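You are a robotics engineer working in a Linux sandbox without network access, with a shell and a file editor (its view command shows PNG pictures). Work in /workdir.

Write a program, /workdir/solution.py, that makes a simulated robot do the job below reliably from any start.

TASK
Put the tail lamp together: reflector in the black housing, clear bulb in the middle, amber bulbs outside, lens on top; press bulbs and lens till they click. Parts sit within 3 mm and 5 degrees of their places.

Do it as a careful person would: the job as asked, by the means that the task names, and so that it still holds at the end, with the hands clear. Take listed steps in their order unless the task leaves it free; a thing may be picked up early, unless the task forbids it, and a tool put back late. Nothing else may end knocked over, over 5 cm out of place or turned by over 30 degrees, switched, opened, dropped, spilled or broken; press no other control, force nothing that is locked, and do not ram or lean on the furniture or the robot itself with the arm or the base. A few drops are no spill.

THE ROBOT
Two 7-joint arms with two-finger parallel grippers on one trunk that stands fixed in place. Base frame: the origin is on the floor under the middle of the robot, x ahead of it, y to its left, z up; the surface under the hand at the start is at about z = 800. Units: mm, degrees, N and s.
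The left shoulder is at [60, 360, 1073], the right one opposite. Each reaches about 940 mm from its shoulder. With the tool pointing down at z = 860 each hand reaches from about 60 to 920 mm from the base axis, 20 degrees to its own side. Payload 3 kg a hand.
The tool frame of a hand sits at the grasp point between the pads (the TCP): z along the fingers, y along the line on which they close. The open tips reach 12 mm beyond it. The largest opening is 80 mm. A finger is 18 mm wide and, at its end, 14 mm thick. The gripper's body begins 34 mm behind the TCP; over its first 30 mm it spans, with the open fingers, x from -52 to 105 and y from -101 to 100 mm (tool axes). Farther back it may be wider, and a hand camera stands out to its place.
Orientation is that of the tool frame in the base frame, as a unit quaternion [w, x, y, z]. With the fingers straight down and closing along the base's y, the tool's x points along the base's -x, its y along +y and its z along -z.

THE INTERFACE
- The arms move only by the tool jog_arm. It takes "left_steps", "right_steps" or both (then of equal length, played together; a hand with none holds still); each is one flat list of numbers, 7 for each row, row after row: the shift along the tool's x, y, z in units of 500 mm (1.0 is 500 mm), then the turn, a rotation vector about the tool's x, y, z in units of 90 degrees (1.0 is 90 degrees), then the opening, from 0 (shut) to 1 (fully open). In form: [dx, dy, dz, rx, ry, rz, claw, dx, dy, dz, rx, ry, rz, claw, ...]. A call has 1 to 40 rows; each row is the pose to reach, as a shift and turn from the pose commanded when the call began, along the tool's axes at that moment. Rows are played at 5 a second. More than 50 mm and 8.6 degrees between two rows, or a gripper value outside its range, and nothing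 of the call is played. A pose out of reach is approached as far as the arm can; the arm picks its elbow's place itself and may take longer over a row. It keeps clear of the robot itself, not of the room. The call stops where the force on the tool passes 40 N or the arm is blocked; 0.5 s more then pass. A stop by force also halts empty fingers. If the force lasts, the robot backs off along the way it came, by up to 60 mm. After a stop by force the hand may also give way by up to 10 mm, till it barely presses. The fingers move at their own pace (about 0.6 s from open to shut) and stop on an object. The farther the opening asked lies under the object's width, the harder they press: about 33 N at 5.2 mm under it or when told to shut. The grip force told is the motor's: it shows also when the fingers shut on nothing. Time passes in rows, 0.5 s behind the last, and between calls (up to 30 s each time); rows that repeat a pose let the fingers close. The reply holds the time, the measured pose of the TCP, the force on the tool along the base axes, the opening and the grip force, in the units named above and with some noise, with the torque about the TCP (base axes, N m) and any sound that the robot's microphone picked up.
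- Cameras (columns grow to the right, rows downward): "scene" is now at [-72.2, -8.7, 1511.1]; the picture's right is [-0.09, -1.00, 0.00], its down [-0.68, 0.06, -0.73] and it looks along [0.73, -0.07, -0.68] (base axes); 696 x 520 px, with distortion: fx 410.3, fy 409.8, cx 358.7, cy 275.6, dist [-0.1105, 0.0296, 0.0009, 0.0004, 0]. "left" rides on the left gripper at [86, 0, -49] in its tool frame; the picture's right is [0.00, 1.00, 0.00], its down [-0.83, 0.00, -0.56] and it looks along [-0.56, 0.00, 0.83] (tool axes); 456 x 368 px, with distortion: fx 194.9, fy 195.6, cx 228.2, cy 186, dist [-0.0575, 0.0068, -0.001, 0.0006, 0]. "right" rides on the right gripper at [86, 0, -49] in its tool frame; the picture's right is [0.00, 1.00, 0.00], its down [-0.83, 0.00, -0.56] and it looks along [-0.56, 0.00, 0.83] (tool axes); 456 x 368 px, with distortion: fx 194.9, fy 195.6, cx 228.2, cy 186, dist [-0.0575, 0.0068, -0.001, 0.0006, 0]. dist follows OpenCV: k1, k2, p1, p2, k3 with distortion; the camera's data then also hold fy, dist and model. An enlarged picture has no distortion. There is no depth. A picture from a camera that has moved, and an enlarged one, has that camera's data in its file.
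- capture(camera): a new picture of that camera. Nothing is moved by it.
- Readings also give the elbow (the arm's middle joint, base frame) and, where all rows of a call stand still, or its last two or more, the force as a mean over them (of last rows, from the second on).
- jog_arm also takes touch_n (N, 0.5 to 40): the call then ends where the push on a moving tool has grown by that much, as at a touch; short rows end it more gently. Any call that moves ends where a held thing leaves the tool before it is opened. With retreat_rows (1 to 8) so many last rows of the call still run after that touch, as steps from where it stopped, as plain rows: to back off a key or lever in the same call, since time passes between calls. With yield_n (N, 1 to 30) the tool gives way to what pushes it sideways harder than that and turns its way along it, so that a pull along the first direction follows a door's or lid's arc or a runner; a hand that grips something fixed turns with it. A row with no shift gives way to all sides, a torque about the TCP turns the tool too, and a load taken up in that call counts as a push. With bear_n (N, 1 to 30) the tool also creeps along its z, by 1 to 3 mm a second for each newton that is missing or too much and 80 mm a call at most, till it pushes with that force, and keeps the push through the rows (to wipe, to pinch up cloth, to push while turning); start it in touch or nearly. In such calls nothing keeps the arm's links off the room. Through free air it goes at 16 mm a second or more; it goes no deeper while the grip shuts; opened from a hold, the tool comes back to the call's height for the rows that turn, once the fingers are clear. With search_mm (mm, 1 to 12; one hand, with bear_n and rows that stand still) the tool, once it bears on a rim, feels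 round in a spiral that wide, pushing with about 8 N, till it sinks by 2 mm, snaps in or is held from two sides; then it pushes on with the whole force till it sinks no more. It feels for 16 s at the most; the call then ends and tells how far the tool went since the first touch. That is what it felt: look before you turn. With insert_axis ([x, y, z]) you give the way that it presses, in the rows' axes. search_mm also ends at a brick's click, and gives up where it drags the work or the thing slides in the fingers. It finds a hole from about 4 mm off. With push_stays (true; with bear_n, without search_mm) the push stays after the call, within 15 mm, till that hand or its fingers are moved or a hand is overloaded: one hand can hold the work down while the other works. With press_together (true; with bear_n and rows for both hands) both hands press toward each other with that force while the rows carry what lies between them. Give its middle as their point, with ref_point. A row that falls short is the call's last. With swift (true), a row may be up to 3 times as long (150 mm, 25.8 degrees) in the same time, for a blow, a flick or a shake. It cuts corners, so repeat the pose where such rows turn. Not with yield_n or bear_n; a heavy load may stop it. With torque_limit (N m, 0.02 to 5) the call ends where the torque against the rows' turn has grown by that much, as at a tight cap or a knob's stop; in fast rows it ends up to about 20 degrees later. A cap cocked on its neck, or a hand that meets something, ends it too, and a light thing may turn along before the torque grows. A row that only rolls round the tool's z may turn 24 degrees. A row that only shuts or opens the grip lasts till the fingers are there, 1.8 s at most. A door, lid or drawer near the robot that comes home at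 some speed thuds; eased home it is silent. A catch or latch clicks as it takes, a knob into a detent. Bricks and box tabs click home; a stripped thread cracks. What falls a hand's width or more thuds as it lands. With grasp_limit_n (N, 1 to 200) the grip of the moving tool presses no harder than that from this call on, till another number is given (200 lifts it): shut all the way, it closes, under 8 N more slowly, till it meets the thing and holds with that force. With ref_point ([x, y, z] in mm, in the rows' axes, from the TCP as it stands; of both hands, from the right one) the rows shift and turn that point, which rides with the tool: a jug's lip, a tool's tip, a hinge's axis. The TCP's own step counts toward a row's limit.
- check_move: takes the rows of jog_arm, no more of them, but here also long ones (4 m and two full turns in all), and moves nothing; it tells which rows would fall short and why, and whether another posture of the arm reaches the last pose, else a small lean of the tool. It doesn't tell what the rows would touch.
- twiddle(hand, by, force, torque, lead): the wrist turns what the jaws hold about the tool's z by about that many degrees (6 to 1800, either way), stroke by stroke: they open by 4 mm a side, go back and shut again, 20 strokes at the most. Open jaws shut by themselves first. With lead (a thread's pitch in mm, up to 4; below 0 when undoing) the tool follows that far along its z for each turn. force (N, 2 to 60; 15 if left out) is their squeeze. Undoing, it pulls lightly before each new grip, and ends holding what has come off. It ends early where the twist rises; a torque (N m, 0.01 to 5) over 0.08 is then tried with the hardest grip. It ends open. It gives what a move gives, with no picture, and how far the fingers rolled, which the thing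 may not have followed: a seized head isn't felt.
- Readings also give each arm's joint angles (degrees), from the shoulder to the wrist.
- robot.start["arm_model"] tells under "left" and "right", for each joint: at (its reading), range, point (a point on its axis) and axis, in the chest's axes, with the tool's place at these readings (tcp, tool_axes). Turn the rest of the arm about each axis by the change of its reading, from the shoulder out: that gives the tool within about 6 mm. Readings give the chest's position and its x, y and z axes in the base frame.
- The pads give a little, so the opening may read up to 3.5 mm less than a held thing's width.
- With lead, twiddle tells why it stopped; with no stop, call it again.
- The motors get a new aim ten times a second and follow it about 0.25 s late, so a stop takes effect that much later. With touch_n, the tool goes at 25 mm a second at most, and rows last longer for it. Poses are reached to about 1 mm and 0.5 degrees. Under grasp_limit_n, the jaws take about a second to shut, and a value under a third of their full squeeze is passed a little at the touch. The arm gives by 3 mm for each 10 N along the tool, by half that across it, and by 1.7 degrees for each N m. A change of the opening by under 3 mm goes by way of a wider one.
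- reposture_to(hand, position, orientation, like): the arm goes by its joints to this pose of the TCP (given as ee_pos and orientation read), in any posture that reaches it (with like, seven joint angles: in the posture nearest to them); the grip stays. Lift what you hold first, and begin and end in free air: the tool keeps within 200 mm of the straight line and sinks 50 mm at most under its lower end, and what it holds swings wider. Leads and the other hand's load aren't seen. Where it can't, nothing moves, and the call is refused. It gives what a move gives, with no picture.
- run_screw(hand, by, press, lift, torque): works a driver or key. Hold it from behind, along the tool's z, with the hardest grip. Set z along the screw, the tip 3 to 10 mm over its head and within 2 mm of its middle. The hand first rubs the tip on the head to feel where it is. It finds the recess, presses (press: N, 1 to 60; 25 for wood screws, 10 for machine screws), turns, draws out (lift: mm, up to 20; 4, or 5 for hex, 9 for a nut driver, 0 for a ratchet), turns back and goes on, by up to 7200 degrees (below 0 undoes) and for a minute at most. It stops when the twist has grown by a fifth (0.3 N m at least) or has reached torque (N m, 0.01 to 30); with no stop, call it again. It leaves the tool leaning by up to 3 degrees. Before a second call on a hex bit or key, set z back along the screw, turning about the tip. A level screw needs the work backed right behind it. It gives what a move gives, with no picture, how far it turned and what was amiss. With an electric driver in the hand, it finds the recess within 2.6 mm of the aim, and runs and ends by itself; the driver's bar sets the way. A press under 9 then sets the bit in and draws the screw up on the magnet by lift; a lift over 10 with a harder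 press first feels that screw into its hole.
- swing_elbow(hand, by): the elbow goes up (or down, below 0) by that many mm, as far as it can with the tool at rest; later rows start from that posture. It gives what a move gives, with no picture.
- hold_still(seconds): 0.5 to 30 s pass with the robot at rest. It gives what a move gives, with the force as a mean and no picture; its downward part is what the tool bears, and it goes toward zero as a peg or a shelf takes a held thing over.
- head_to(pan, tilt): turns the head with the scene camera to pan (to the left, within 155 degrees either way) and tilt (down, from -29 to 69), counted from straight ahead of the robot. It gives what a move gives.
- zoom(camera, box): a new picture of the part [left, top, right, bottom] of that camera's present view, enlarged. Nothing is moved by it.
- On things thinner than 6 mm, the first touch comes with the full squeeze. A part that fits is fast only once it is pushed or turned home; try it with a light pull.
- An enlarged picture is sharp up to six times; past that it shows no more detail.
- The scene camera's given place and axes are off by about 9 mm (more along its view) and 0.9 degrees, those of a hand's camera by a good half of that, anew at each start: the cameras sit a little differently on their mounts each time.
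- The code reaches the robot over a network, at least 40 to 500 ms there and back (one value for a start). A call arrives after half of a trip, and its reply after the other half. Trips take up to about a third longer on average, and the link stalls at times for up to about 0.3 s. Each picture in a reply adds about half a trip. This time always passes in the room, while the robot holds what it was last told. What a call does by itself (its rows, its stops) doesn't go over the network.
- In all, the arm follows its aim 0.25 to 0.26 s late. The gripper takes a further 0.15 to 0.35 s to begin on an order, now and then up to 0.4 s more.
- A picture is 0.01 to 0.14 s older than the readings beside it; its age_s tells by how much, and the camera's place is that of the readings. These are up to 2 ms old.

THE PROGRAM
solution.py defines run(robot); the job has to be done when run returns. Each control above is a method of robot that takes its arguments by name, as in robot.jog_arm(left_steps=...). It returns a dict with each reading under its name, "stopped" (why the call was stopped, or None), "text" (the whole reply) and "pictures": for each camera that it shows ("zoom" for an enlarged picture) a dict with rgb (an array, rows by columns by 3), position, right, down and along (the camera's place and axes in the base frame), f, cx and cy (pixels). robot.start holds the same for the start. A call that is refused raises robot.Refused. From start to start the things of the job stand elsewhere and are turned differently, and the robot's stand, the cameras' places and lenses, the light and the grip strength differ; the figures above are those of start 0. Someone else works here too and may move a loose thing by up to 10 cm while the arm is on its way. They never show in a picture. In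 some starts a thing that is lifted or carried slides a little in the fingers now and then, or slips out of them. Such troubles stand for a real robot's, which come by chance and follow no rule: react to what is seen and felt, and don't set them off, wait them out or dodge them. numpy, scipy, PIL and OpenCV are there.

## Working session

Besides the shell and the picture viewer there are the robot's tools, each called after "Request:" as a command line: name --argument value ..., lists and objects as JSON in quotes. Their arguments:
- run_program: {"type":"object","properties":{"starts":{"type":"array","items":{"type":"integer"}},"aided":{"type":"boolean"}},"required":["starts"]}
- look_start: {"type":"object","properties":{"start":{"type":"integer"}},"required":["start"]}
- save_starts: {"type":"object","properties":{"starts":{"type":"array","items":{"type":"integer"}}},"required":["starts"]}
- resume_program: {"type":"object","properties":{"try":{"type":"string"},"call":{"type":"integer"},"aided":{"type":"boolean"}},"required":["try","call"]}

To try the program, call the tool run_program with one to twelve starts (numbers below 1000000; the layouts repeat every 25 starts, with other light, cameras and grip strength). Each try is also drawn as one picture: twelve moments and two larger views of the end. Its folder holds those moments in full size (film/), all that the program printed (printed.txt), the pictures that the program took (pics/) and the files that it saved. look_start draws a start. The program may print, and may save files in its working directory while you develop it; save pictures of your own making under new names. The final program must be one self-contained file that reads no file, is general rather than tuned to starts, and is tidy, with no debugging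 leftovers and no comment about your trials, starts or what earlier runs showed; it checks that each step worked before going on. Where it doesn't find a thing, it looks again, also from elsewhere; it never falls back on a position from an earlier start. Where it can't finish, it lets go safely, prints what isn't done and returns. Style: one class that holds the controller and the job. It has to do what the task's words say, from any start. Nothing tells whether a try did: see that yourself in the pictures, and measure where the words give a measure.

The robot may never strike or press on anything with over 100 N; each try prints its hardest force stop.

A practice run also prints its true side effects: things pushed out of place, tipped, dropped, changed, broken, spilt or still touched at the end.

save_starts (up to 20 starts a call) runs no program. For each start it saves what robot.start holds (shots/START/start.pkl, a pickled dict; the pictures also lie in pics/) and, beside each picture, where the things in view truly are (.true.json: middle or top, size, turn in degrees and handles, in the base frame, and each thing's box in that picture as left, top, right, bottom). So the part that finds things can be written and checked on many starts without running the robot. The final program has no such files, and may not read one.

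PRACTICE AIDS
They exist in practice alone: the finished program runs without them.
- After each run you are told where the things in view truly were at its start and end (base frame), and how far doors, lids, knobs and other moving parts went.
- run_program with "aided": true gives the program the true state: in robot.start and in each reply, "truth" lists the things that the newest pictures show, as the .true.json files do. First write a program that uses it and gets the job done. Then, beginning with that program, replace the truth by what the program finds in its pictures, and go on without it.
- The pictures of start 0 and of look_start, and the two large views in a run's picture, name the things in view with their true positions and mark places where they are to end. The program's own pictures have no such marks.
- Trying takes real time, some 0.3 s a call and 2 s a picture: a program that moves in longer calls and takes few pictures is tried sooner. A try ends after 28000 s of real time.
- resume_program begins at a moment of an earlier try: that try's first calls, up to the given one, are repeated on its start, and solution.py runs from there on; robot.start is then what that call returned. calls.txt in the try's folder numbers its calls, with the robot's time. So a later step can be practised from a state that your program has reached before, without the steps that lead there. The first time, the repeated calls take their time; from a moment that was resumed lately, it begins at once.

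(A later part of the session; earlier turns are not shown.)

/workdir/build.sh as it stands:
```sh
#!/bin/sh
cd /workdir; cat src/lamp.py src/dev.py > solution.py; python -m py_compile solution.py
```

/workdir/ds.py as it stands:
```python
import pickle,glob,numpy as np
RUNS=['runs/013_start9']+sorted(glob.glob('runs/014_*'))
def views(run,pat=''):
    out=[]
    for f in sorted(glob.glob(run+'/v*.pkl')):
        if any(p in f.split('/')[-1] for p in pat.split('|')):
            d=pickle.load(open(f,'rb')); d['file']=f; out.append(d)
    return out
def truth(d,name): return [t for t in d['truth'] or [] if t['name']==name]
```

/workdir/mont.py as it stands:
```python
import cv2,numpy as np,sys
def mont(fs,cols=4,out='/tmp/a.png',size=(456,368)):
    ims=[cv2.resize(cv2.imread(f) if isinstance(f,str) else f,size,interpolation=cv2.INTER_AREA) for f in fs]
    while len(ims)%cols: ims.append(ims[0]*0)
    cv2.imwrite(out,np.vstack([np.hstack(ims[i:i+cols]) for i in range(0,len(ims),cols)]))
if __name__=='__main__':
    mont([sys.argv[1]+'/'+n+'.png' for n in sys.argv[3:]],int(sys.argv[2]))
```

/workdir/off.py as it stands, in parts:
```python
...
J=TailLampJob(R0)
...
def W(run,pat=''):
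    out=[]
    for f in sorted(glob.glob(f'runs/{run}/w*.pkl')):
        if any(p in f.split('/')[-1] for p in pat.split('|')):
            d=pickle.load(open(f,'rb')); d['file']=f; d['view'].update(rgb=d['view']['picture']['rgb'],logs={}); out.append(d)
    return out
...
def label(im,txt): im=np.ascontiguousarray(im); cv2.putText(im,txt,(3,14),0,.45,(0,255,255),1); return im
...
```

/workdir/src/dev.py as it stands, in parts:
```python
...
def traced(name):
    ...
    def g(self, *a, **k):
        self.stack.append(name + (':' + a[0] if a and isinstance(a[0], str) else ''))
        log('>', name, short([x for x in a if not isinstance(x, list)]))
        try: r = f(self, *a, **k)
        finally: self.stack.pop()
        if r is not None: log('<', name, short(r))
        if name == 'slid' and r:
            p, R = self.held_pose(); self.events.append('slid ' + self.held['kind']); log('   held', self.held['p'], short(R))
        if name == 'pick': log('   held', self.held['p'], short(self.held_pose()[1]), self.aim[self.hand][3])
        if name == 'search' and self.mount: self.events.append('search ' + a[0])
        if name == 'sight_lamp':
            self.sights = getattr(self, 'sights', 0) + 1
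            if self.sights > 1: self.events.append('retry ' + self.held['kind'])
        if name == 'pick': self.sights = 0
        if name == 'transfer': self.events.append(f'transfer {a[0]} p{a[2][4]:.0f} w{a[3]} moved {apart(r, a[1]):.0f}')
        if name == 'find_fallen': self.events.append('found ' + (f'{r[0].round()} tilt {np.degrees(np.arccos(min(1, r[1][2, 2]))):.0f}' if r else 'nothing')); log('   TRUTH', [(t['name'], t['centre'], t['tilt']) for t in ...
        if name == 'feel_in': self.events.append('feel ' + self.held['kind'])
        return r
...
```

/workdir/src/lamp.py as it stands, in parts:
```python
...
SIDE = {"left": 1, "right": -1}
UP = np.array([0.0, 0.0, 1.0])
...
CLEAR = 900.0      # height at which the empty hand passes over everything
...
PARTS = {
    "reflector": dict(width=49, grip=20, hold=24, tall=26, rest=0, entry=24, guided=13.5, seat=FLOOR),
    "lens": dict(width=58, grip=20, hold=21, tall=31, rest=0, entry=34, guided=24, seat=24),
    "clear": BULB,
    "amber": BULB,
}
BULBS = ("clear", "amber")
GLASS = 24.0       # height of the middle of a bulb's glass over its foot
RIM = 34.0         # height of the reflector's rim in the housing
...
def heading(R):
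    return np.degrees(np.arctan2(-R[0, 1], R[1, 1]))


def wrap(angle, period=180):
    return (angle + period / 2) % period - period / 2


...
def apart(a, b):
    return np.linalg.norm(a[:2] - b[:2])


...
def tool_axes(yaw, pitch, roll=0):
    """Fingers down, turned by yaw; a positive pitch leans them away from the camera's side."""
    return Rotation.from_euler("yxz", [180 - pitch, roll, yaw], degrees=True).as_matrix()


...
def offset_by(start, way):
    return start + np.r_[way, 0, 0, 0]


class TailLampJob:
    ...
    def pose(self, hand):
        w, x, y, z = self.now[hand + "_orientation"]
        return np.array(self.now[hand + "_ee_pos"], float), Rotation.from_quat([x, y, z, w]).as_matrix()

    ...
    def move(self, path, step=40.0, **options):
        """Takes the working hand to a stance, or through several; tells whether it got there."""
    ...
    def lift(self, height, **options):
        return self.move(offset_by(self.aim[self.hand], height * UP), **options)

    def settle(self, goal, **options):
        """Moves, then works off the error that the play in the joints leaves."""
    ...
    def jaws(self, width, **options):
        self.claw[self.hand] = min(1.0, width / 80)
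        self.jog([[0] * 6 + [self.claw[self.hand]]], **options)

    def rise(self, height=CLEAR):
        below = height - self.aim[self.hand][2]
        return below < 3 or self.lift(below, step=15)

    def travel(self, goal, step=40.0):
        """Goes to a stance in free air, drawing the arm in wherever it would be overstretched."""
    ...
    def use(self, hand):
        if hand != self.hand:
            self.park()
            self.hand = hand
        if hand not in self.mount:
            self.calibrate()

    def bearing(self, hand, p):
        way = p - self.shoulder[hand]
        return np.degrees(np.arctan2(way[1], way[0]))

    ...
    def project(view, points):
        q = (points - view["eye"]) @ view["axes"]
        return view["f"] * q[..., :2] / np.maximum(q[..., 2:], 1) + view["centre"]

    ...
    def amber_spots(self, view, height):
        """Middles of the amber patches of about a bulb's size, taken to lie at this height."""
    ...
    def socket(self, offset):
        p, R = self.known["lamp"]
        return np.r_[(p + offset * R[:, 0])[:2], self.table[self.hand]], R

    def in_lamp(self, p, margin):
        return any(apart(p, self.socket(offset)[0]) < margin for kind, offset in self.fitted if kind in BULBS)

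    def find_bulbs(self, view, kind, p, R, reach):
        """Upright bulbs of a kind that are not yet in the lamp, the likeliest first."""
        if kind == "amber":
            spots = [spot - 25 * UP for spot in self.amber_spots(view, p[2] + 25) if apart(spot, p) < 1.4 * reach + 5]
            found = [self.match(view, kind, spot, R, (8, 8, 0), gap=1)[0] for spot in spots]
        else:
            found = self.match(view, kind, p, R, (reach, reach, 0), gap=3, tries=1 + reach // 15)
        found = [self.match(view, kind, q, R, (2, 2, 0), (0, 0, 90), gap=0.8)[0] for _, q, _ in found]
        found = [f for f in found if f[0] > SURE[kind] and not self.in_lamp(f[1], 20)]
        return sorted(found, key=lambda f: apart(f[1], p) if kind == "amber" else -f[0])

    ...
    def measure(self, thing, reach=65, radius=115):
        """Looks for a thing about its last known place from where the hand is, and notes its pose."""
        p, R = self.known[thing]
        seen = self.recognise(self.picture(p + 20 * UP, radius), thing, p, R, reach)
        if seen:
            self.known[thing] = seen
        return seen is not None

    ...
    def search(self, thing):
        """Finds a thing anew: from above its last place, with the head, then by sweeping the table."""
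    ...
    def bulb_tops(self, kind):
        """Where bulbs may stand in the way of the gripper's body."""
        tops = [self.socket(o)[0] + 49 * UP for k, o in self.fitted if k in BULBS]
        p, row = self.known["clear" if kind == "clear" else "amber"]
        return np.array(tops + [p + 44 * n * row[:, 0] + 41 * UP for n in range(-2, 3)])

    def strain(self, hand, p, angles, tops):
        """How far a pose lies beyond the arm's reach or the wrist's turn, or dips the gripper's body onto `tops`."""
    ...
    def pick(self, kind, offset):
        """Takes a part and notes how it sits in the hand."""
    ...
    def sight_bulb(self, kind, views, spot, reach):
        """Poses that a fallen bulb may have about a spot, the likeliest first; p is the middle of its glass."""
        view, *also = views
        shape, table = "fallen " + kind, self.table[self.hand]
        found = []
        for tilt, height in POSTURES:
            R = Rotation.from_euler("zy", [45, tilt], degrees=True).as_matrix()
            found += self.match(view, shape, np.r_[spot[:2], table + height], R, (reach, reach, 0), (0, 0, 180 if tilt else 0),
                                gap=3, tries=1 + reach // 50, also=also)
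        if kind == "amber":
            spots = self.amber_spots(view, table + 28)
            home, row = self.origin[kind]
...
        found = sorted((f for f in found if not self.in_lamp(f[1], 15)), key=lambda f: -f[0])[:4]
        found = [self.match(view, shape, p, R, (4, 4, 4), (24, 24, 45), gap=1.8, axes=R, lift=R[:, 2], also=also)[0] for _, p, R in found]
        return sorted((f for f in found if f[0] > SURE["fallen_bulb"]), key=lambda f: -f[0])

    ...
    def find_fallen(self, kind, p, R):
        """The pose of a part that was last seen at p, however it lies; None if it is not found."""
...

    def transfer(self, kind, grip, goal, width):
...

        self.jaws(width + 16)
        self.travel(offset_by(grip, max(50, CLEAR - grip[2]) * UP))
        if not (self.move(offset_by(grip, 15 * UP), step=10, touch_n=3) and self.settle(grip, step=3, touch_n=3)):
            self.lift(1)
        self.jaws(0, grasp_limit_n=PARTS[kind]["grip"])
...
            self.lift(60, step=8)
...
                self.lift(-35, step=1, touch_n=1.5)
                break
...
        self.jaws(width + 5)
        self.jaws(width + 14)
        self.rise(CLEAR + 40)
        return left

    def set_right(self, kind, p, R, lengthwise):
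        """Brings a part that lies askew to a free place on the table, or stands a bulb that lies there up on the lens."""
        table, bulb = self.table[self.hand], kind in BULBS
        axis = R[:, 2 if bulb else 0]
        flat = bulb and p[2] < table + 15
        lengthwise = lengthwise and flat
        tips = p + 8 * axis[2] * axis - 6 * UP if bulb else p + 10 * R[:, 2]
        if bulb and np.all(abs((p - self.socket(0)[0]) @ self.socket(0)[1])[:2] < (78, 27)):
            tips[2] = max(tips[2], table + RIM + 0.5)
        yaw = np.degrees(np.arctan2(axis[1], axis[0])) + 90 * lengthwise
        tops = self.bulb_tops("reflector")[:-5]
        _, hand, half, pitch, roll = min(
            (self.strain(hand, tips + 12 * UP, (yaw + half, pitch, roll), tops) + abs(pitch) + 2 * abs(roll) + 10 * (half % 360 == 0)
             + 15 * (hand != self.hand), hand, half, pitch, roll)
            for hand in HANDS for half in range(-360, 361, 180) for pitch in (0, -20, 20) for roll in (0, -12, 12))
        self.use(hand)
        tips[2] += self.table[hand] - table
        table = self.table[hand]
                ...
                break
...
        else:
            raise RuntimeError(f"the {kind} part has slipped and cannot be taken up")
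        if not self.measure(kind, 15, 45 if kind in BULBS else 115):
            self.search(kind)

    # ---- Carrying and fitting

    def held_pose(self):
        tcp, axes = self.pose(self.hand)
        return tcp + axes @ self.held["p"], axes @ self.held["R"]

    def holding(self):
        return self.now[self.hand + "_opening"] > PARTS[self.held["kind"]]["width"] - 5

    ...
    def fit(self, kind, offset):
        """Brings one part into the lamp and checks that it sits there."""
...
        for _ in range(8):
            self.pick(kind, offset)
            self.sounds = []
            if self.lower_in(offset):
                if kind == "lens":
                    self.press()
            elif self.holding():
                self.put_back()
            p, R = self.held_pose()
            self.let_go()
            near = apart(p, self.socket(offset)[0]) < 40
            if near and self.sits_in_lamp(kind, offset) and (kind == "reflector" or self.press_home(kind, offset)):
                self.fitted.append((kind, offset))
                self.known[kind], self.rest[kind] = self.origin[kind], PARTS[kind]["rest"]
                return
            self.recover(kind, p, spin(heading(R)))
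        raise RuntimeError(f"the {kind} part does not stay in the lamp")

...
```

```bash
cd /workdir; python - <<'E'
s=open('src/lamp.py').read()
def rep(a,b,n=1):
    global s
    assert s.count(a)==n,(a,s.count(a))
    s=s.replace(a,b)
a=s.index('        if kind == "amber":\n            spots = self.amber_spots(view, table + 28)'); b=s.index('        found = sorted((f for f in found if not self.in_lamp(f[1], 15))')
s=s[:a]+'''        if kind == "amber":
            spots = self.amber_spots(view, table + 28)
            home, row = self.origin[kind]
            found = [f for f in found if any(apart(f[1], spot) < 15 for spot in spots)
                     and all(apart(f[1], home + pitch * row[:, 0]) > 15 for pitch in (-44, 44))]
'''+s[b:]
a=s.index('    def transfer(self'); b=s.index('    # ---- Carrying and fitting')
s=s[:a]+'''    def transfer(self, kind, grip, goal, width):
        """Takes a part at one stance and sets it down softly at about another, or else back; tells where it was left."""
        def gripped():
            return -9 < self.now[self.hand + "_opening"] - width < 4

        self.jaws(width + 16)
        self.travel(offset_by(grip, max(50, CLEAR - grip[2]) * UP))
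        if not (self.move(offset_by(grip, 15 * UP), step=10, touch_n=3) and self.settle(grip, step=3, touch_n=3)):
            self.lift(1)
        self.jaws(0, grasp_limit_n=PARTS[kind]["grip"])
        if gripped():
            self.lift(60, step=8)
        for place in (goal, grip):
            if (gripped() and self.travel(offset_by(place, max(70, CLEAR - place[2]) * UP), step=20)
                    and self.move(offset_by(place, 25 * UP), step=10, touch_n=3)):
                self.lift(-35, step=1, touch_n=1.5)
                break
        left = self.pose(self.hand)[0]
        self.jaws(width + 5)
        self.jaws(width + 14)
        self.rise(CLEAR + 40)
        return left

    def set_right(self, kind, p, R, lengthwise):
        """Brings a part that lies askew to a free place on the table, or stands a bulb that lies there up on the lens."""
        table, bulb = self.table[self.hand], kind in BULBS
        axis = R[:, 2 if bulb else 0]
        flat = bulb and p[2] < table + 15
        lengthwise = lengthwise and flat
        tips = p + 8 * axis[2] * axis - 6 * UP if bulb else p + 10 * R[:, 2]
        if bulb and np.all(abs((p - self.socket(0)[0]) @ self.socket(0)[1])[:2] < (78, 27)):
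            tips[2] = max(tips[2], table + RIM + 0.5)
        yaw = np.degrees(np.arctan2(axis[1], axis[0])) + 90 * lengthwise
        tops = self.bulb_tops("reflector")[:-5]
        _, hand, half, pitch, roll = min(
            (self.strain(hand, tips + 12 * UP, (yaw + half, pitch, roll), tops) + abs(pitch) + 2 * abs(roll) + 10 * (half % 360 == 0)
             + 15 * (hand != self.hand), hand, half, pitch, roll)
            for hand in HANDS for half in range(-360, 361, 180) for pitch in (0, -20, 20) for roll in (0, -12, 12))
        self.use(hand)
        tips[2] += self.table[hand] - table
        table = self.table[hand]
        grip = np.r_[tips - 12 * tool_axes(yaw + half, pitch, roll)[:, 2], yaw + half, pitch, roll]
        dome_at_camera = half % 360 == 180
        if flat and dome_at_camera and not (lengthwise or pitch):
            self.search("lens")
            lens, L = self.known["lens"]
            angles = self.bearing(hand, lens) - 140 * SIDE[hand], -90, 0
            along = tool_axes(*angles)[:, 2]
            corner = lens - L @ (np.sign(along @ L) * [62, 12, 0])
            goal = np.r_[corner + (PARTS["lens"]["tall"] + GLASS) * UP - 6 * along, angles]
        else:
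            place, home = self.origin["reflector" if bulb else kind]
            turn = 90 if lengthwise else 180 * dome_at_camera
            end = self.bearing(hand, place) - turn * SIDE[hand] if bulb else grip[3] + wrap(heading(home) - grip[3])
            goal = np.r_[place[:2], table + 22, end, pitch, 0]
        return self.transfer(kind, grip, goal, 41 if lengthwise else PARTS[kind]["width"])

    def recover(self, kind, p, R):
        """Finds a part that left the hand at p and gets it to stand upright, ready for a new pick."""
        misses = 0
        for _ in range(8):
            self.known[kind] = p, R
            seen = self.find_fallen(kind, p, R)
            if not seen:
                break
            found, Q = seen
            height = found[2] - self.table[self.hand]
            if kind in BULBS and Q[2, 2] > 0.85 and not any(apart(found, self.socket(o)[0]) < 30 for o in (-50, 0, 50)):
                self.rest[kind] = min((0, 10, 18, 31), key=lambda rest: abs(rest + GLASS - height))
                self.known[kind] = found - GLASS * UP, R
                break
            if kind not in BULBS and Q[2, 2] > 0.995 and height < 5:
                self.known[kind] = seen
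                break
            p, R = self.set_right(kind, found, Q, misses % 2 == 1), self.origin[kind][1]
            misses = misses + 1 if apart(p, found) < 20 else 0
        else:
            raise RuntimeError(f"the {kind} part has slipped and cannot be taken up")
        if not self.measure(kind, 15, 45 if kind in BULBS else 115):
            self.search(kind)

'''+s[b:]
rep('''        """Brings one part into the lamp and checks that it sits there."""
''','''        """Brings one part into the lamp and checks that it sits there."""
        self.origin.pop(kind, None)
''')
open('src/lamp.py','w').write(s)
d=open('src/dev.py').read()
d=d.replace("w{a[3]} {r}')","w{a[3]} moved {apart(r, a[1]):.0f}')")
open('src/dev.py','w').write(d)
E
(cat src/lamp.py src/dev.py src/exp9.py; echo "DROPS={1,2}; PHASES=['travel','hover','entry']") > solution.py; python -m py_compile solution.py
```

```text
(no output)
```

Request:
run_program --starts '[241,244,245]' --aided true

```text
start 241: the program ran to its end; ended at 518 s after 293 calls; force stops 0; side effects: none; picture: runs/034_start241/film.png
truly, at the start (base frame, mm): tail lamp housing middle [734.0, -81.0, 812.0], turned -90.0 degrees; lamp reflector middle [607.0, -13.0, 813.0], turned -173.0 degrees; amber bulb middle [782.0, 102.0, 830.0], turned -75.0 degrees; clear bulb middle [793.0, 60.0, 830.0], turned -75.0 degrees; amber bulb middle [771.0, 145.0, 830.0], turned -75.0 degrees; tail lamp lens middle [635.0, -200.0, 815.0], turned 78.0 degrees; used spark plug middle [840.0, -201.0, 810.0], turned -102.0 degrees; new spark plug middle [840.0, -253.0, 810.0], turned -82.0 degrees; bulb block middle [782.0, 102.0, 809.0], turned -75.0 degrees; long engine bolt middle [839.0, -60.0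, 808.0], turned -80.0 degrees; blue rag middle [866.0, -342.0, 803.0], its own corners [[794.0, -286.0, 803.0], [814.0, -414.0, 803.0], [940.0, -398.0, 805.0], [921.0, -270.0, 804.0]], 100% lying open; battery pack latch middle [844.0, -450.0, 831.0], turned to -0.0 degrees (shut 0.0, open 14.0); wire brush middle [930.0, -150.0, 820.0], turned -87.0 degrees
truly, at the end (base frame, mm): tail lamp housing middle [736.0, -82.0, 812.0], turned -89.0 degrees; lamp reflector middle [736.0, -82.0, 821.0], turned -89.0 degrees; amber bulb middle [736.0, -132.0, 829.0], turned 90.0 degrees; clear bulb middle [736.0, -82.0, 829.0], turned -90.0 degrees; amber bulb middle [735.0, -32.0, 829.0], turned -89.0 degrees; tail lamp lens middle [736.0, -82.0, 840.0], turned 91.0 degrees
truly, parts that move: battery pack latch turns from 0 (shut) to 14 (open) degrees: -0 at the start, -0 to -0 on the way, -0 at the end; spark plug tester button slides from 0 (shut) to 3 (open) mm: -0 at the start, -0 to -0 on the way, -0 at the end; vice jaw slides from 0 (shut) to 60 (open) mm: 36 at the start, 36 to 36 on the way, 36 at the end; vice handle turns from 0 (shut) to 5400 (open) degrees: 3240 at the start, 3240 to 3240 on the way, 3240 at the end; contact arm of the spark plug tester turns from 0 (shut) to 108 (open) degrees: 108 at the start, 108 to 108 on the way, 108 at the end
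The tail lamp is together.
['DROP clear entry', 'DROP amber entry', 'found [ 737. -122.  832.] tilt 67', 'transfer amber p0 w20 moved 167', 'found [608.  -3. 811.] tilt 76', 'search lens', 'transfer amber p-90 w20 moved 133', 'found [ 639. -137.  856.] tilt 1'] t=518 cpu=107 pics=88

start 244: the program ran to its end; ended at 476 s after 234 calls; force stops 0; side effects: none; picture: runs/034_start244/film.png
truly, at the start (base frame, mm): tail lamp housing middle [754.0, -105.0, 812.0], turned -102.0 degrees; lamp reflector middle [644.0, 70.0, 813.0], turned -76.0 degrees; amber bulb middle [752.0, 77.0, 830.0], turned -104.0 degrees; clear bulb middle [741.0, 34.0, 830.0], turned -104.0 degrees; amber bulb middle [763.0, 119.0, 830.0], turned -104.0 degrees; tail lamp lens middle [642.0, -114.0, 815.0], turned -86.0 degrees; new spark plug middle [890.0, -253.0, 810.0], turned -82.0 degrees; used spark plug middle [890.0, -201.0, 810.0], turned -102.0 degrees; battery pack latch middle [895.0, -450.0, 831.0], turned to -0.0 degrees (shut 0.0, open 14.0); blue rag middle [916.0, -342.0, 803.0], its own corners [[844.0, -286.0, 803.0], [864.0, -414.0, 803.0], [990.0, -398.0, 805.0], [971.0, -270.0, 804.0]], 100% lying open; bulb block middle [752.0, 77.0, 809.0], turned -104.0 degrees
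truly, at the end (base frame, mm): tail lamp housing middle [757.0, -105.0, 812.0], turned -97.0 degrees; lamp reflector middle [757.0, -105.0, 821.0], turned -97.0 degrees; amber bulb middle [752.0, 77.0, 830.0], turned -104.0 degrees; clear bulb middle [628.0, -54.0, 851.0], turned -32.0 degrees; amber bulb middle [763.0, 119.0, 830.0], turned -104.0 degrees; tail lamp lens middle [642.0, -114.0, 815.0], turned -86.0 degrees
truly, parts that move: battery pack latch turns from 0 (shut) to 14 (open) degrees: -0 at the start, -0 to -0 on the way, -0 at the end; spark plug tester button slides from 0 (shut) to 3 (open) mm: -0 at the start, -0 to -0 on the way, -0 at the end; vice jaw slides from 0 (shut) to 60 (open) mm: 36 at the start, 36 to 36 on the way, 36 at the end; vice handle turns from 0 (shut) to 5400 (open) degrees: 3240 at the start, 3240 to 3240 on the way, 3240 at the end; contact arm of the spark plug tester turns from 0 (shut) to 108 (open) degrees: 108 at the start, 108 to 108 on the way, 108 at the end
Stopped: the clear was not found. Not fitted: clear, amber, amber, lens
['DROP clear entry', 'found [ 751. -115.  833.] tilt 35', 'transfer clear p0 w20 moved 218', 'found [646.  80. 810.] tilt 76', 'search lens', 'transfer clear p-90 w20 moved 135', 'found [ 726. -162.  833.] tilt 60', 'transfer clear p0 w20 moved 0', 'found [620. -76. 828.] tilt 27', 'search clear', 'search clear'] t=476 cpu=155 pics=83

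start 245: the program ran to its end; ended at 150 s after 72 calls; force stops 0; side effects: lamp reflector on the floor; picture: runs/034_start245/film.png
truly, at the start (base frame, mm): tail lamp housing middle [737.0, -247.0, 812.0], turned -85.0 degrees; lamp reflector middle [600.0, -83.0, 813.0], turned -91.0 degrees; amber bulb middle [724.0, -76.0, 830.0], turned -105.0 degrees; clear bulb middle [713.0, -118.0, 830.0], turned -105.0 degrees; amber bulb middle [735.0, -33.0, 830.0], turned -105.0 degrees; tail lamp lens middle [639.0, -270.0, 815.0], turned -97.0 degrees; bulb block middle [724.0, -76.0, 809.0], turned -105.0 degrees; new spark plug middle [840.0, -403.0, 810.0], turned -82.0 degrees; used spark plug middle [840.0, -351.0, 810.0], turned -102.0 degrees; battery pack latch middle [844.0, -600.0, 831.0], turned to -0.0 degrees (shut 0.0, open 14.0); blue rag middle [866.0, -492.0, 803.0], its own corners [[794.0, -436.0, 803.0], [814.0, -564.0, 803.0], [940.0, -548.0, 805.0], [921.0, -420.0, 804.0]], 100% lying open; long engine bolt middle [839.0, -210.0, 808.0], turned -80.0 degrees; vice jaw middle [950.0, 44.0, 868.0], slid to 36.0 (shut 0.0, open 60.0)
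truly, at the end (base frame, mm): tail lamp housing middle [737.0, -247.0, 812.0], turned -85.0 degrees; lamp reflector middle [406.0, -552.0, 13.0], turned 91.0 degrees; amber bulb middle [724.0, -76.0, 830.0], turned -105.0 degrees; clear bulb middle [713.0, -118.0, 830.0], turned -105.0 degrees; amber bulb middle [735.0, -33.0, 830.0], turned -105.0 degrees; tail lamp lens middle [639.0, -270.0, 815.0], turned -97.0 degrees
truly, parts that move: battery pack latch turns from 0 (shut) to 14 (open) degrees: -0 at the start, -0 to -0 on the way, -0 at the end; vice jaw slides from 0 (shut) to 60 (open) mm: 36 at the start, 36 to 36 on the way, 36 at the end; spark plug tester button slides from 0 (shut) to 3 (open) mm: -0 at the start, -0 to -0 on the way, -0 at the end; vice handle turns from 0 (shut) to 5400 (open) degrees: 3240 at the start, 3240 to 3240 on the way, 3240 at the end; contact arm of the spark plug tester turns from 0 (shut) to 108 (open) degrees: 108 at the start, 108 to 108 on the way, 108 at the end
Stopped: the reflector was not found. Not fitted: reflector, clear, amber, amber, lens
['STOP stopped in row 9 (right hand): the held thing left the tool; the commanded pose ', 'thud, thud', 'found nothing'] t=150 cpu=64 pics=32
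```

```bash
cd /workdir; awk '/> lower_in/{f=1} f' runs/034_start245/log.txt | cut -c1-230 | head -30; grep "held\|< plan" runs/034_start245/log.txt | head -3
```

```text
> lower_in (0)
> sight_lamp (0)
    64.5 r  [600.0, -83.6, 898.5] F [0.4, 0.7, 0.3] M [-0.03, 0.01, -0.02] op 48.9 17.7 q47 114.9 -63.5   
    67.2 r  [612.8, -257.2, 927.5] F [-1.0, 0.5, 0.7] M [-0.03, 0.02, -0.03] op 28.6 0.0 q47 124.3 -86.4 stopped in row 9 (right hand): the held thing left the tool; the commanded pose is now the measured one thud, thud 
< lower_in False
    68.4 r  [612.7, -257.0, 927.4] F [-0.9, -0.3, 0.5] M [-0.02, 0.03, 0.02] op 62.4 0.1 q47 124.3 -86.4   
> recover (reflector [ 612.49 -256.8   903.55] yaw94.5)
> find_fallen (reflector [ 612.49 -256.8   903.55] yaw94.5)
    71.1 r  [602.8, -251.7, 995.6] F [0.3, 0.4, 0.2] M [0.0, 0.02, 0.0] op 62.4 0.1 q47 134.5 -112.2   
    pic 19 recover:reflector_find_fallen:reflector
    74.7 r  [595.4, -288.0, 991.9] F [-0.7, -0.6, -0.1] M [0.03, -0.01, 0.01] op 62.4 0.1 q47 121.6 -47.7   
    pic 20 recover:reflector_find_fallen:reflector
> sight_box (reflector [ 612.49 -256.8   820.  ] yaw94.5)
      match reflector (120, 120, 0) (0.20 [ 732.04 -245.07  799.74] yaw94.7) tilt0.0 [0.11, 0.06]
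      match reflector (48, 48, 24) (0.06 [ 642.28 -272.64  817.41] yaw93.6) tilt15.8 [0.06, 0.05]
< sight_box ()
   TRUTH [('lamp reflector', [406.0, -552.0, 13.0], 0)]
    pic 21 fit:reflector_recover:reflector
      match reflector (15, 15, 0) (0.06 [ 623.23 -256.47  799.74] yaw59.8) tilt0.0 [0.04, 0.04]
      match reflector (6, 6, 0) (0.04 [ 618.49 -259.55  799.74] yaw90.6) tilt0.0 []
> search (reflector)
    94.7 r  [595.3, -286.3, 1078.2] F [0.4, -0.2, 0.3] M [0.0, -0.03, 0.02] op 62.4 0.0 q47 114.8 -48.1   
    pic 22 recover:reflector_search:reflector
      match reflector (135, 135, 0) (0.14 [ 690.51 -220.8   799.74] yaw172.8) tilt0.0 [0.1, 0.09]
      match reflector (6, 6, 0) (0.04 [ 613.01 -250.8   799.74] yaw92.0) tilt0.0 []
    98.8 r  [611.6, -256.0, 1079.3] F [0.1, -0.5, 0.1] M [0.03, 0.01, -0.02] op 62.4 0.3 q47 122.6 -102.7   
    pic 23 recover:reflector_search:reflector
      match reflector (135, 135, 0) (0.14 [ 691.43 -219.79  799.74] yaw174.1) tilt0.0 [0.11, 0.1]
      match reflector (6, 6, 0) (0.05 [ 617.09 -261.1   799.74] yaw90.5) tilt0.0 []
    104.4 r  [380.6, -399.6, 1090.3] F [1.5, 0.1, 0.2] M [0.0, -0.04, 0.0] op 62.4 0.0 q47 154.0 -3.0   
< plan (right 88.88 0 94.96)
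   held [-0.05  0.4  23.96] yaw89.3 89.38125000000001
    67.2 r  [612.8, -257.2, 927.5] F [-1.0, 0.5, 0.7] M [-0.03, 0.02, -0.03] op 28.6 0.0 q47 124.3 -86.4 stopped in row 9 (right hand): the held thing left the tool; the commanded pose is now the measured one thud, thud 
```

View /workdir/runs/034_start245/film.png

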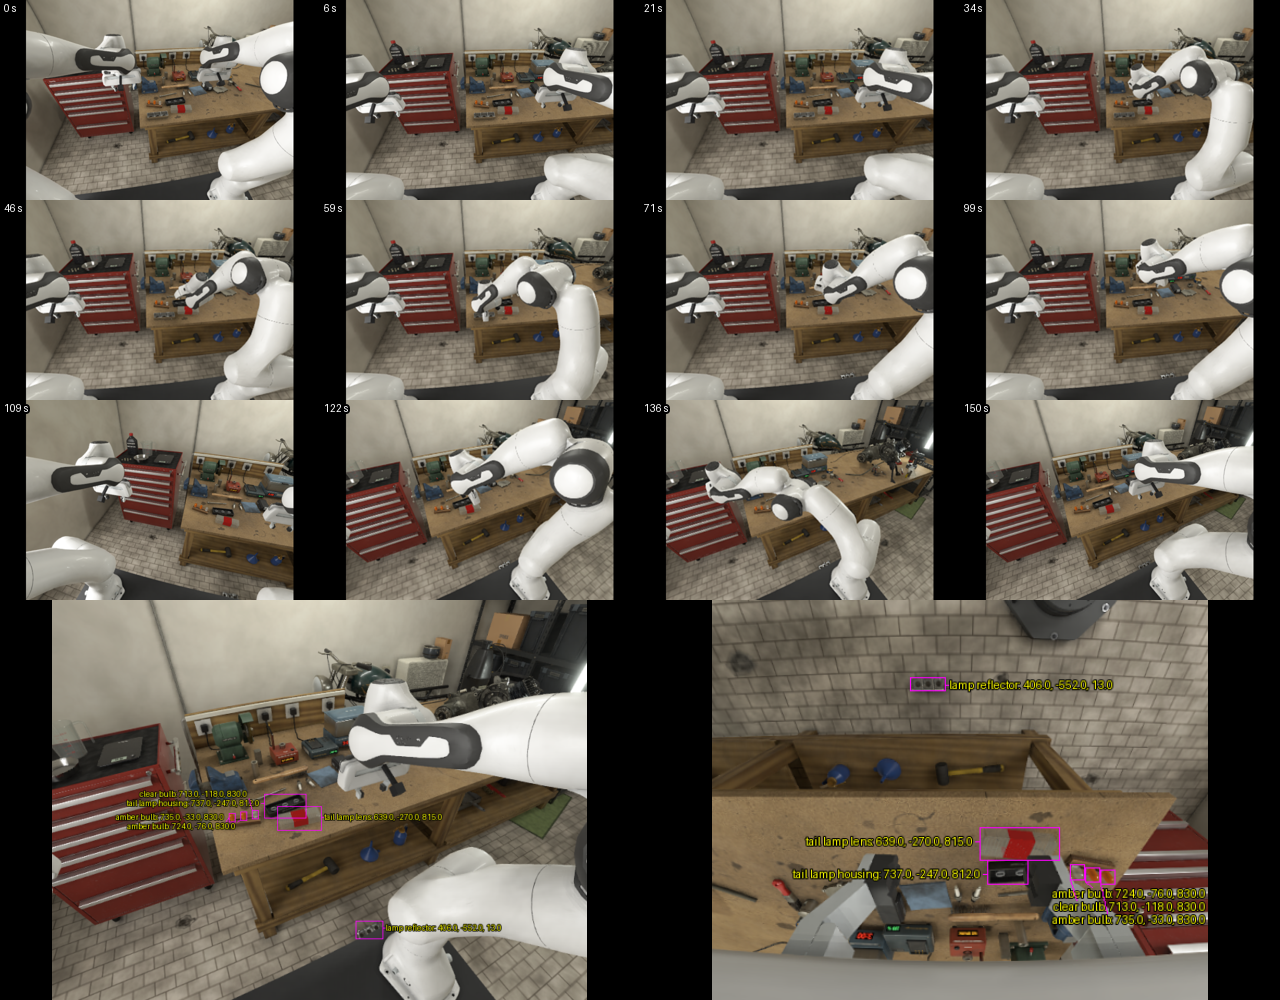

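```bash
cd /workdir; awk '/#### DROP clear/{f=1} f' runs/034_start244/log.txt | grep -E "sight_bulb|TRUTH|pic |transfer" | cut -c1-200 | head -50; python - <<'E'
from off import *
L=W('034_start244','find_fallen|recover')[:14]+W('034_start241','find_fallen')[-2:]
mont([label(cv2.resize(d['view']['rgb'][...,::-1].copy(),(365,298),interpolation=cv2.INTER_AREA),d['file'].split('/')[-1][1:-4]) for d in L],4,size=(365,298),out='/tmp/a.png')
E
```

```text
    pic 27 fit:clear_sits_in_lamp:clear
    pic 28 fit:clear_sits_in_lamp:clear
    pic 29 recover:clear_find_fallen:clear
    pic 30 recover:clear_find_fallen:clear
> sight_bulb (clear [ 754.64 -105.16  820.  ] 120)
< sight_bulb ((0.60 [ 751.78 -113.24  831.1 ] yaw-47.7) (0.47 [ 871.09 -201.66  805.53] yaw163.4))
    pic 31 recover:clear_find_fallen:clear
    pic 32 recover:clear_find_fallen:clear
> sight_bulb (clear [ 751.78 -113.24  831.1 ] 21)
< sight_bulb ((0.55 [ 751.33 -115.38  832.74] yaw3.9))
   TRUTH [('clear bulb', [753.0, -113.0, 830.0], 36)]
> transfer (clear [ 750.43 -119.03  846.09   76.21    0.      0.  ] [642.28  70.   821.59 216.45   0.     0.  ] 20)
< transfer [641.9  70.4 838.3]
    pic 33 recover:clear_find_fallen:clear
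    pic 34 recover:clear_find_fallen:clear
> sight_bulb (clear [641.9  70.4 820. ] 120)
< sight_bulb ((0.61 [646.14  80.07 808.44] yaw9.9) (0.56 [728.92  34.71 814.54] yaw-168.5) (0.53 [646.14  75.92 820.93] yaw72.7) (0.49 [755.36 -38.96 834.19] yaw-150.3))
    pic 35 recover:clear_find_fallen:clear
    pic 36 recover:clear_find_fallen:clear
> sight_bulb (clear [646.14  80.07 808.44] 21)
< sight_bulb ()
    pic 37 recover:clear_find_fallen:clear
    pic 38 recover:clear_find_fallen:clear
> sight_bulb (clear [728.92  34.71 814.54] 21)
< sight_bulb ()
    pic 39 recover:clear_find_fallen:clear
    pic 40 recover:clear_find_fallen:clear
> sight_bulb (clear [641.9  70.4 820. ] 120)
< sight_bulb ((0.61 [646.28  80.42 809.25] yaw21.0) (0.58 [729.03  35.08 814.3 ] yaw-176.3) (0.52 [646.34  76.29 821.03] yaw69.2) (0.46 [642.15  72.16 822.24] yaw-117.9))
    pic 41 recover:clear_find_fallen:clear
    pic 42 recover:clear_find_fallen:clear
> sight_bulb (clear [646.28  80.42 809.25] 21)
< sight_bulb ((0.56 [645.6   79.76 810.13] yaw54.1))
   TRUTH [('clear bulb', [644.0, 78.0, 810.0], 90)]
    pic 43 set_right:clear_search:lens
> transfer (clear [647.25  80.75 816.62 211.02   0.     0.  ] [619.55 -51.24 854.59 162.94 -90.     0.  ] 20)
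< transfer [620.9 -51.9 856.9]
    pic 44 recover:clear_find_fallen:clear
    pic 45 recover:clear_find_fallen:clear
> sight_bulb (clear [620.9 -51.9 820. ] 120)
< sight_bulb ((0.52 [ 725.54 -160.59  839.36] yaw179.1) (0.48 [ 727.03 -166.7   828.23] yaw-32.1) (0.47 [726.61  29.36 819.59] yaw19.6))
    pic 46 recover:clear_find_fallen:clear
    pic 47 recover:clear_find_fallen:clear
> sight_bulb (clear [ 725.54 -160.59  839.36] 21)
< sight_bulb ()
    pic 48 recover:clear_find_fallen:clear
    pic 49 recover:clear_find_fallen:clear
> sight_bulb (clear [ 727.03 -166.7   828.23] 21)
< sight_bulb ((0.47 [ 726.18 -162.38  832.83] yaw-11.5))
   TRUTH [('clear bulb', [628.0, -54.0, 851.0], 0)]
```

View /tmp/a.png

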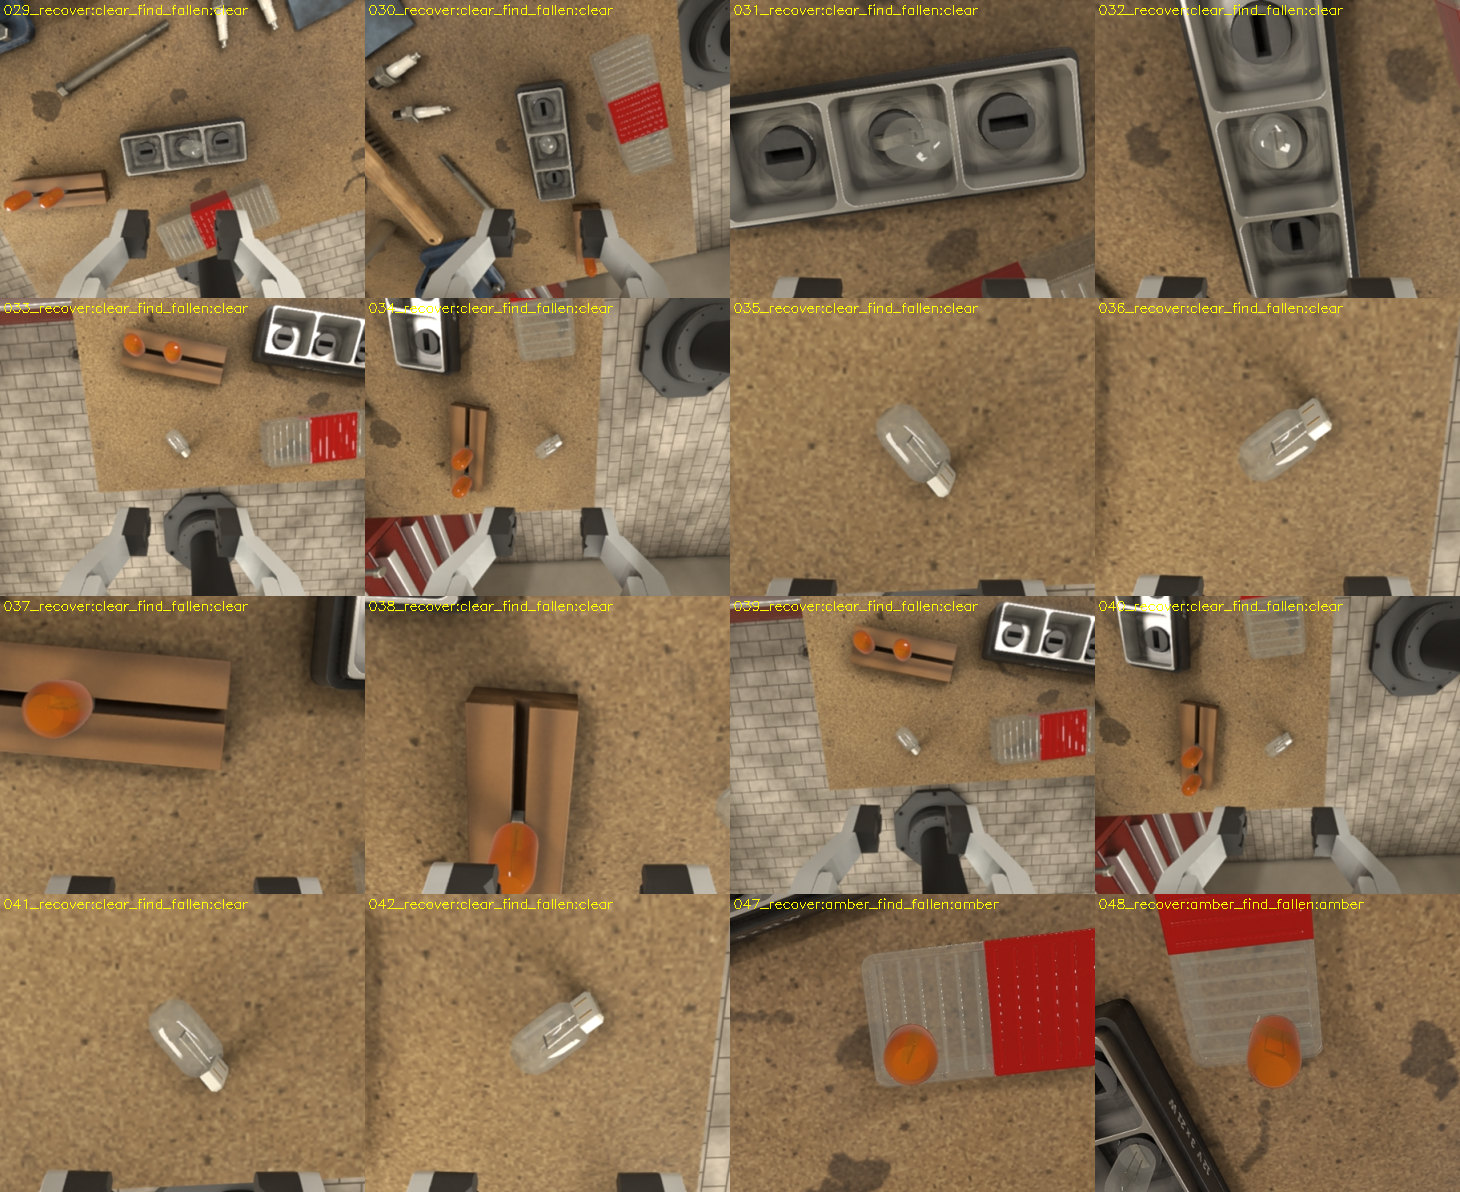

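```bash
cd /workdir; grep -E "pic (5|6)[0-9] |match clear" runs/034_start244/log.txt | tail -32 | cut -c1-160;  python - <<'E'
from off import *
L=W('034_start244','find_fallen|recover')
ims=[]
for d in L:
    n=int(d['file'].split('/')[-1][1:4])
    if n<44: continue
    v=d['view']; u=J.project(v,np.array([628,-54,852.])); r=int(45*v['f']/np.linalg.norm(v['eye']-[628,-54,852]))
    if not(r<u[0]<v['rgb'].shape[1]-r and r<u[1]<v['rgb'].shape[0]-r): continue
    x,y=(u-r).astype(int); ims.append(label(cv2.resize(v['rgb'][y:y+2*r,x:x+2*r,::-1],(300,300),interpolation=cv2.INTER_CUBIC),f'{n} r{r}'))
mont(ims[:12],4,size=(300,300),out='/tmp/a.png')
E
```

```text
      match clear (135, 135, 0) (0.46 [ 649.58 -152.43  799.59] yaw90.0) tilt0.0 [0.34, 0.29]
      match clear (2, 2, 0) (0.48 [ 649.64 -152.3   799.59] yaw116.9) tilt0.0 []
      match clear (2, 2, 0) (0.37 [ 765.56 -164.67  799.59] yaw57.4) tilt0.0 []
      match clear (2, 2, 0) (0.31 [ 894.19 -254.51  799.59] yaw135.5) tilt0.0 []
      match clear (50, 50, 0) (0.18 [ 626.35 -145.19  799.59] yaw116.9) tilt0.0 [0.13, 0.11]
      match clear (135, 135, 0) (0.23 [ 736.22 -172.22  799.59] yaw116.9) tilt0.0 [0.22, 0.2]
      match clear (2, 2, 0) (0.32 [ 736.28 -173.73  799.59] yaw41.1) tilt0.0 []
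      match clear (2, 2, 0) (0.31 [ 546.95 -115.97  799.59] yaw-171.9) tilt0.0 []
      match clear (135, 135, 0) (0.44 [ 536.08 -146.87  799.59] yaw116.9) tilt0.0 [0.41, 0.34]
      match clear (2, 2, 0) (0.45 [ 536.38 -146.75  799.59] yaw127.1) tilt0.0 []
      match clear (2, 2, 0) (0.45 [ 535.03 -146.68  799.59] yaw152.3) tilt0.0 []
      match clear (2, 2, 0) (0.43 [629.93 -33.61 799.59] yaw141.4) tilt0.0 []
      match clear (2, 2, 0) (0.38 [618.67 -15.31 799.59] yaw96.1) tilt0.0 []
      match clear (2, 2, 0) (0.32 [637.51 -72.38 799.59] yaw-172.2) tilt0.0 []
      match clear (110, 6, 0) (0.23 [713.16  19.07 810.  ] yaw75.3) tilt0.0 [0.19, 0.18]
      match clear (110, 6, 0) (0.22 [712.86  12.97 810.  ] yaw75.4) tilt0.0 [0.2, 0.19]
      match clear (135, 135, 0) (0.22 [ 734.47 -161.68  799.59] yaw90.0) tilt0.0 [0.2, 0.19]
      match clear (135, 135, 0) (0.66 [ 672.   -137.    799.59] yaw90.0) tilt0.0 [0.5, 0.28]
      match clear (2, 2, 0) (0.31 [648.11 -80.96 799.59] yaw156.3) tilt0.0 []
      match clear (2, 2, 0) (0.31 [ 735.68 -138.36  799.59] yaw79.4) tilt0.0 []
      match clear (2, 2, 0) (0.30 [ 772.15 -133.21  799.59] yaw72.0) tilt0.0 []
      match clear (2, 2, 0) (0.34 [778.46 -38.43 799.59] yaw176.2) tilt0.0 []
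      match clear (135, 135, 0) (0.40 [465.9   12.3  799.59] yaw90.0) tilt0.0 [0.23, 0.22]
      match clear (2, 2, 0) (0.34 [466.33  12.3  799.59] yaw158.8) tilt0.0 []
      match clear (135, 135, 0) (0.65 [687.    39.   799.59] yaw90.0) tilt0.0 [0.23, 0.22]
      match clear (135, 135, 0) (0.47 [ 485.4  -199.9   799.59] yaw90.0) tilt0.0 [0.4, 0.23]
      match clear (2, 2, 0) (0.42 [ 464.57 -151.    799.59] yaw68.8) tilt0.0 []
      match clear (135, 135, 0) (0.40 [ 645.53 -152.43  799.59] yaw90.0) tilt0.0 [0.32, 0.27]
      match clear (2, 2, 0) (0.42 [ 643.65 -152.55  799.59] yaw11.4) tilt0.0 []
      match clear (2, 2, 0) (0.36 [ 765.44 -164.4   799.59] yaw57.4) tilt0.0 []
      match clear (2, 2, 0) (0.31 [ 894.14 -254.32  799.59] yaw134.5) tilt0.0 []
      match clear (2, 2, 0) (0.31 [ 894.1  -254.27  799.59] yaw134.7) tilt0.0 []
```

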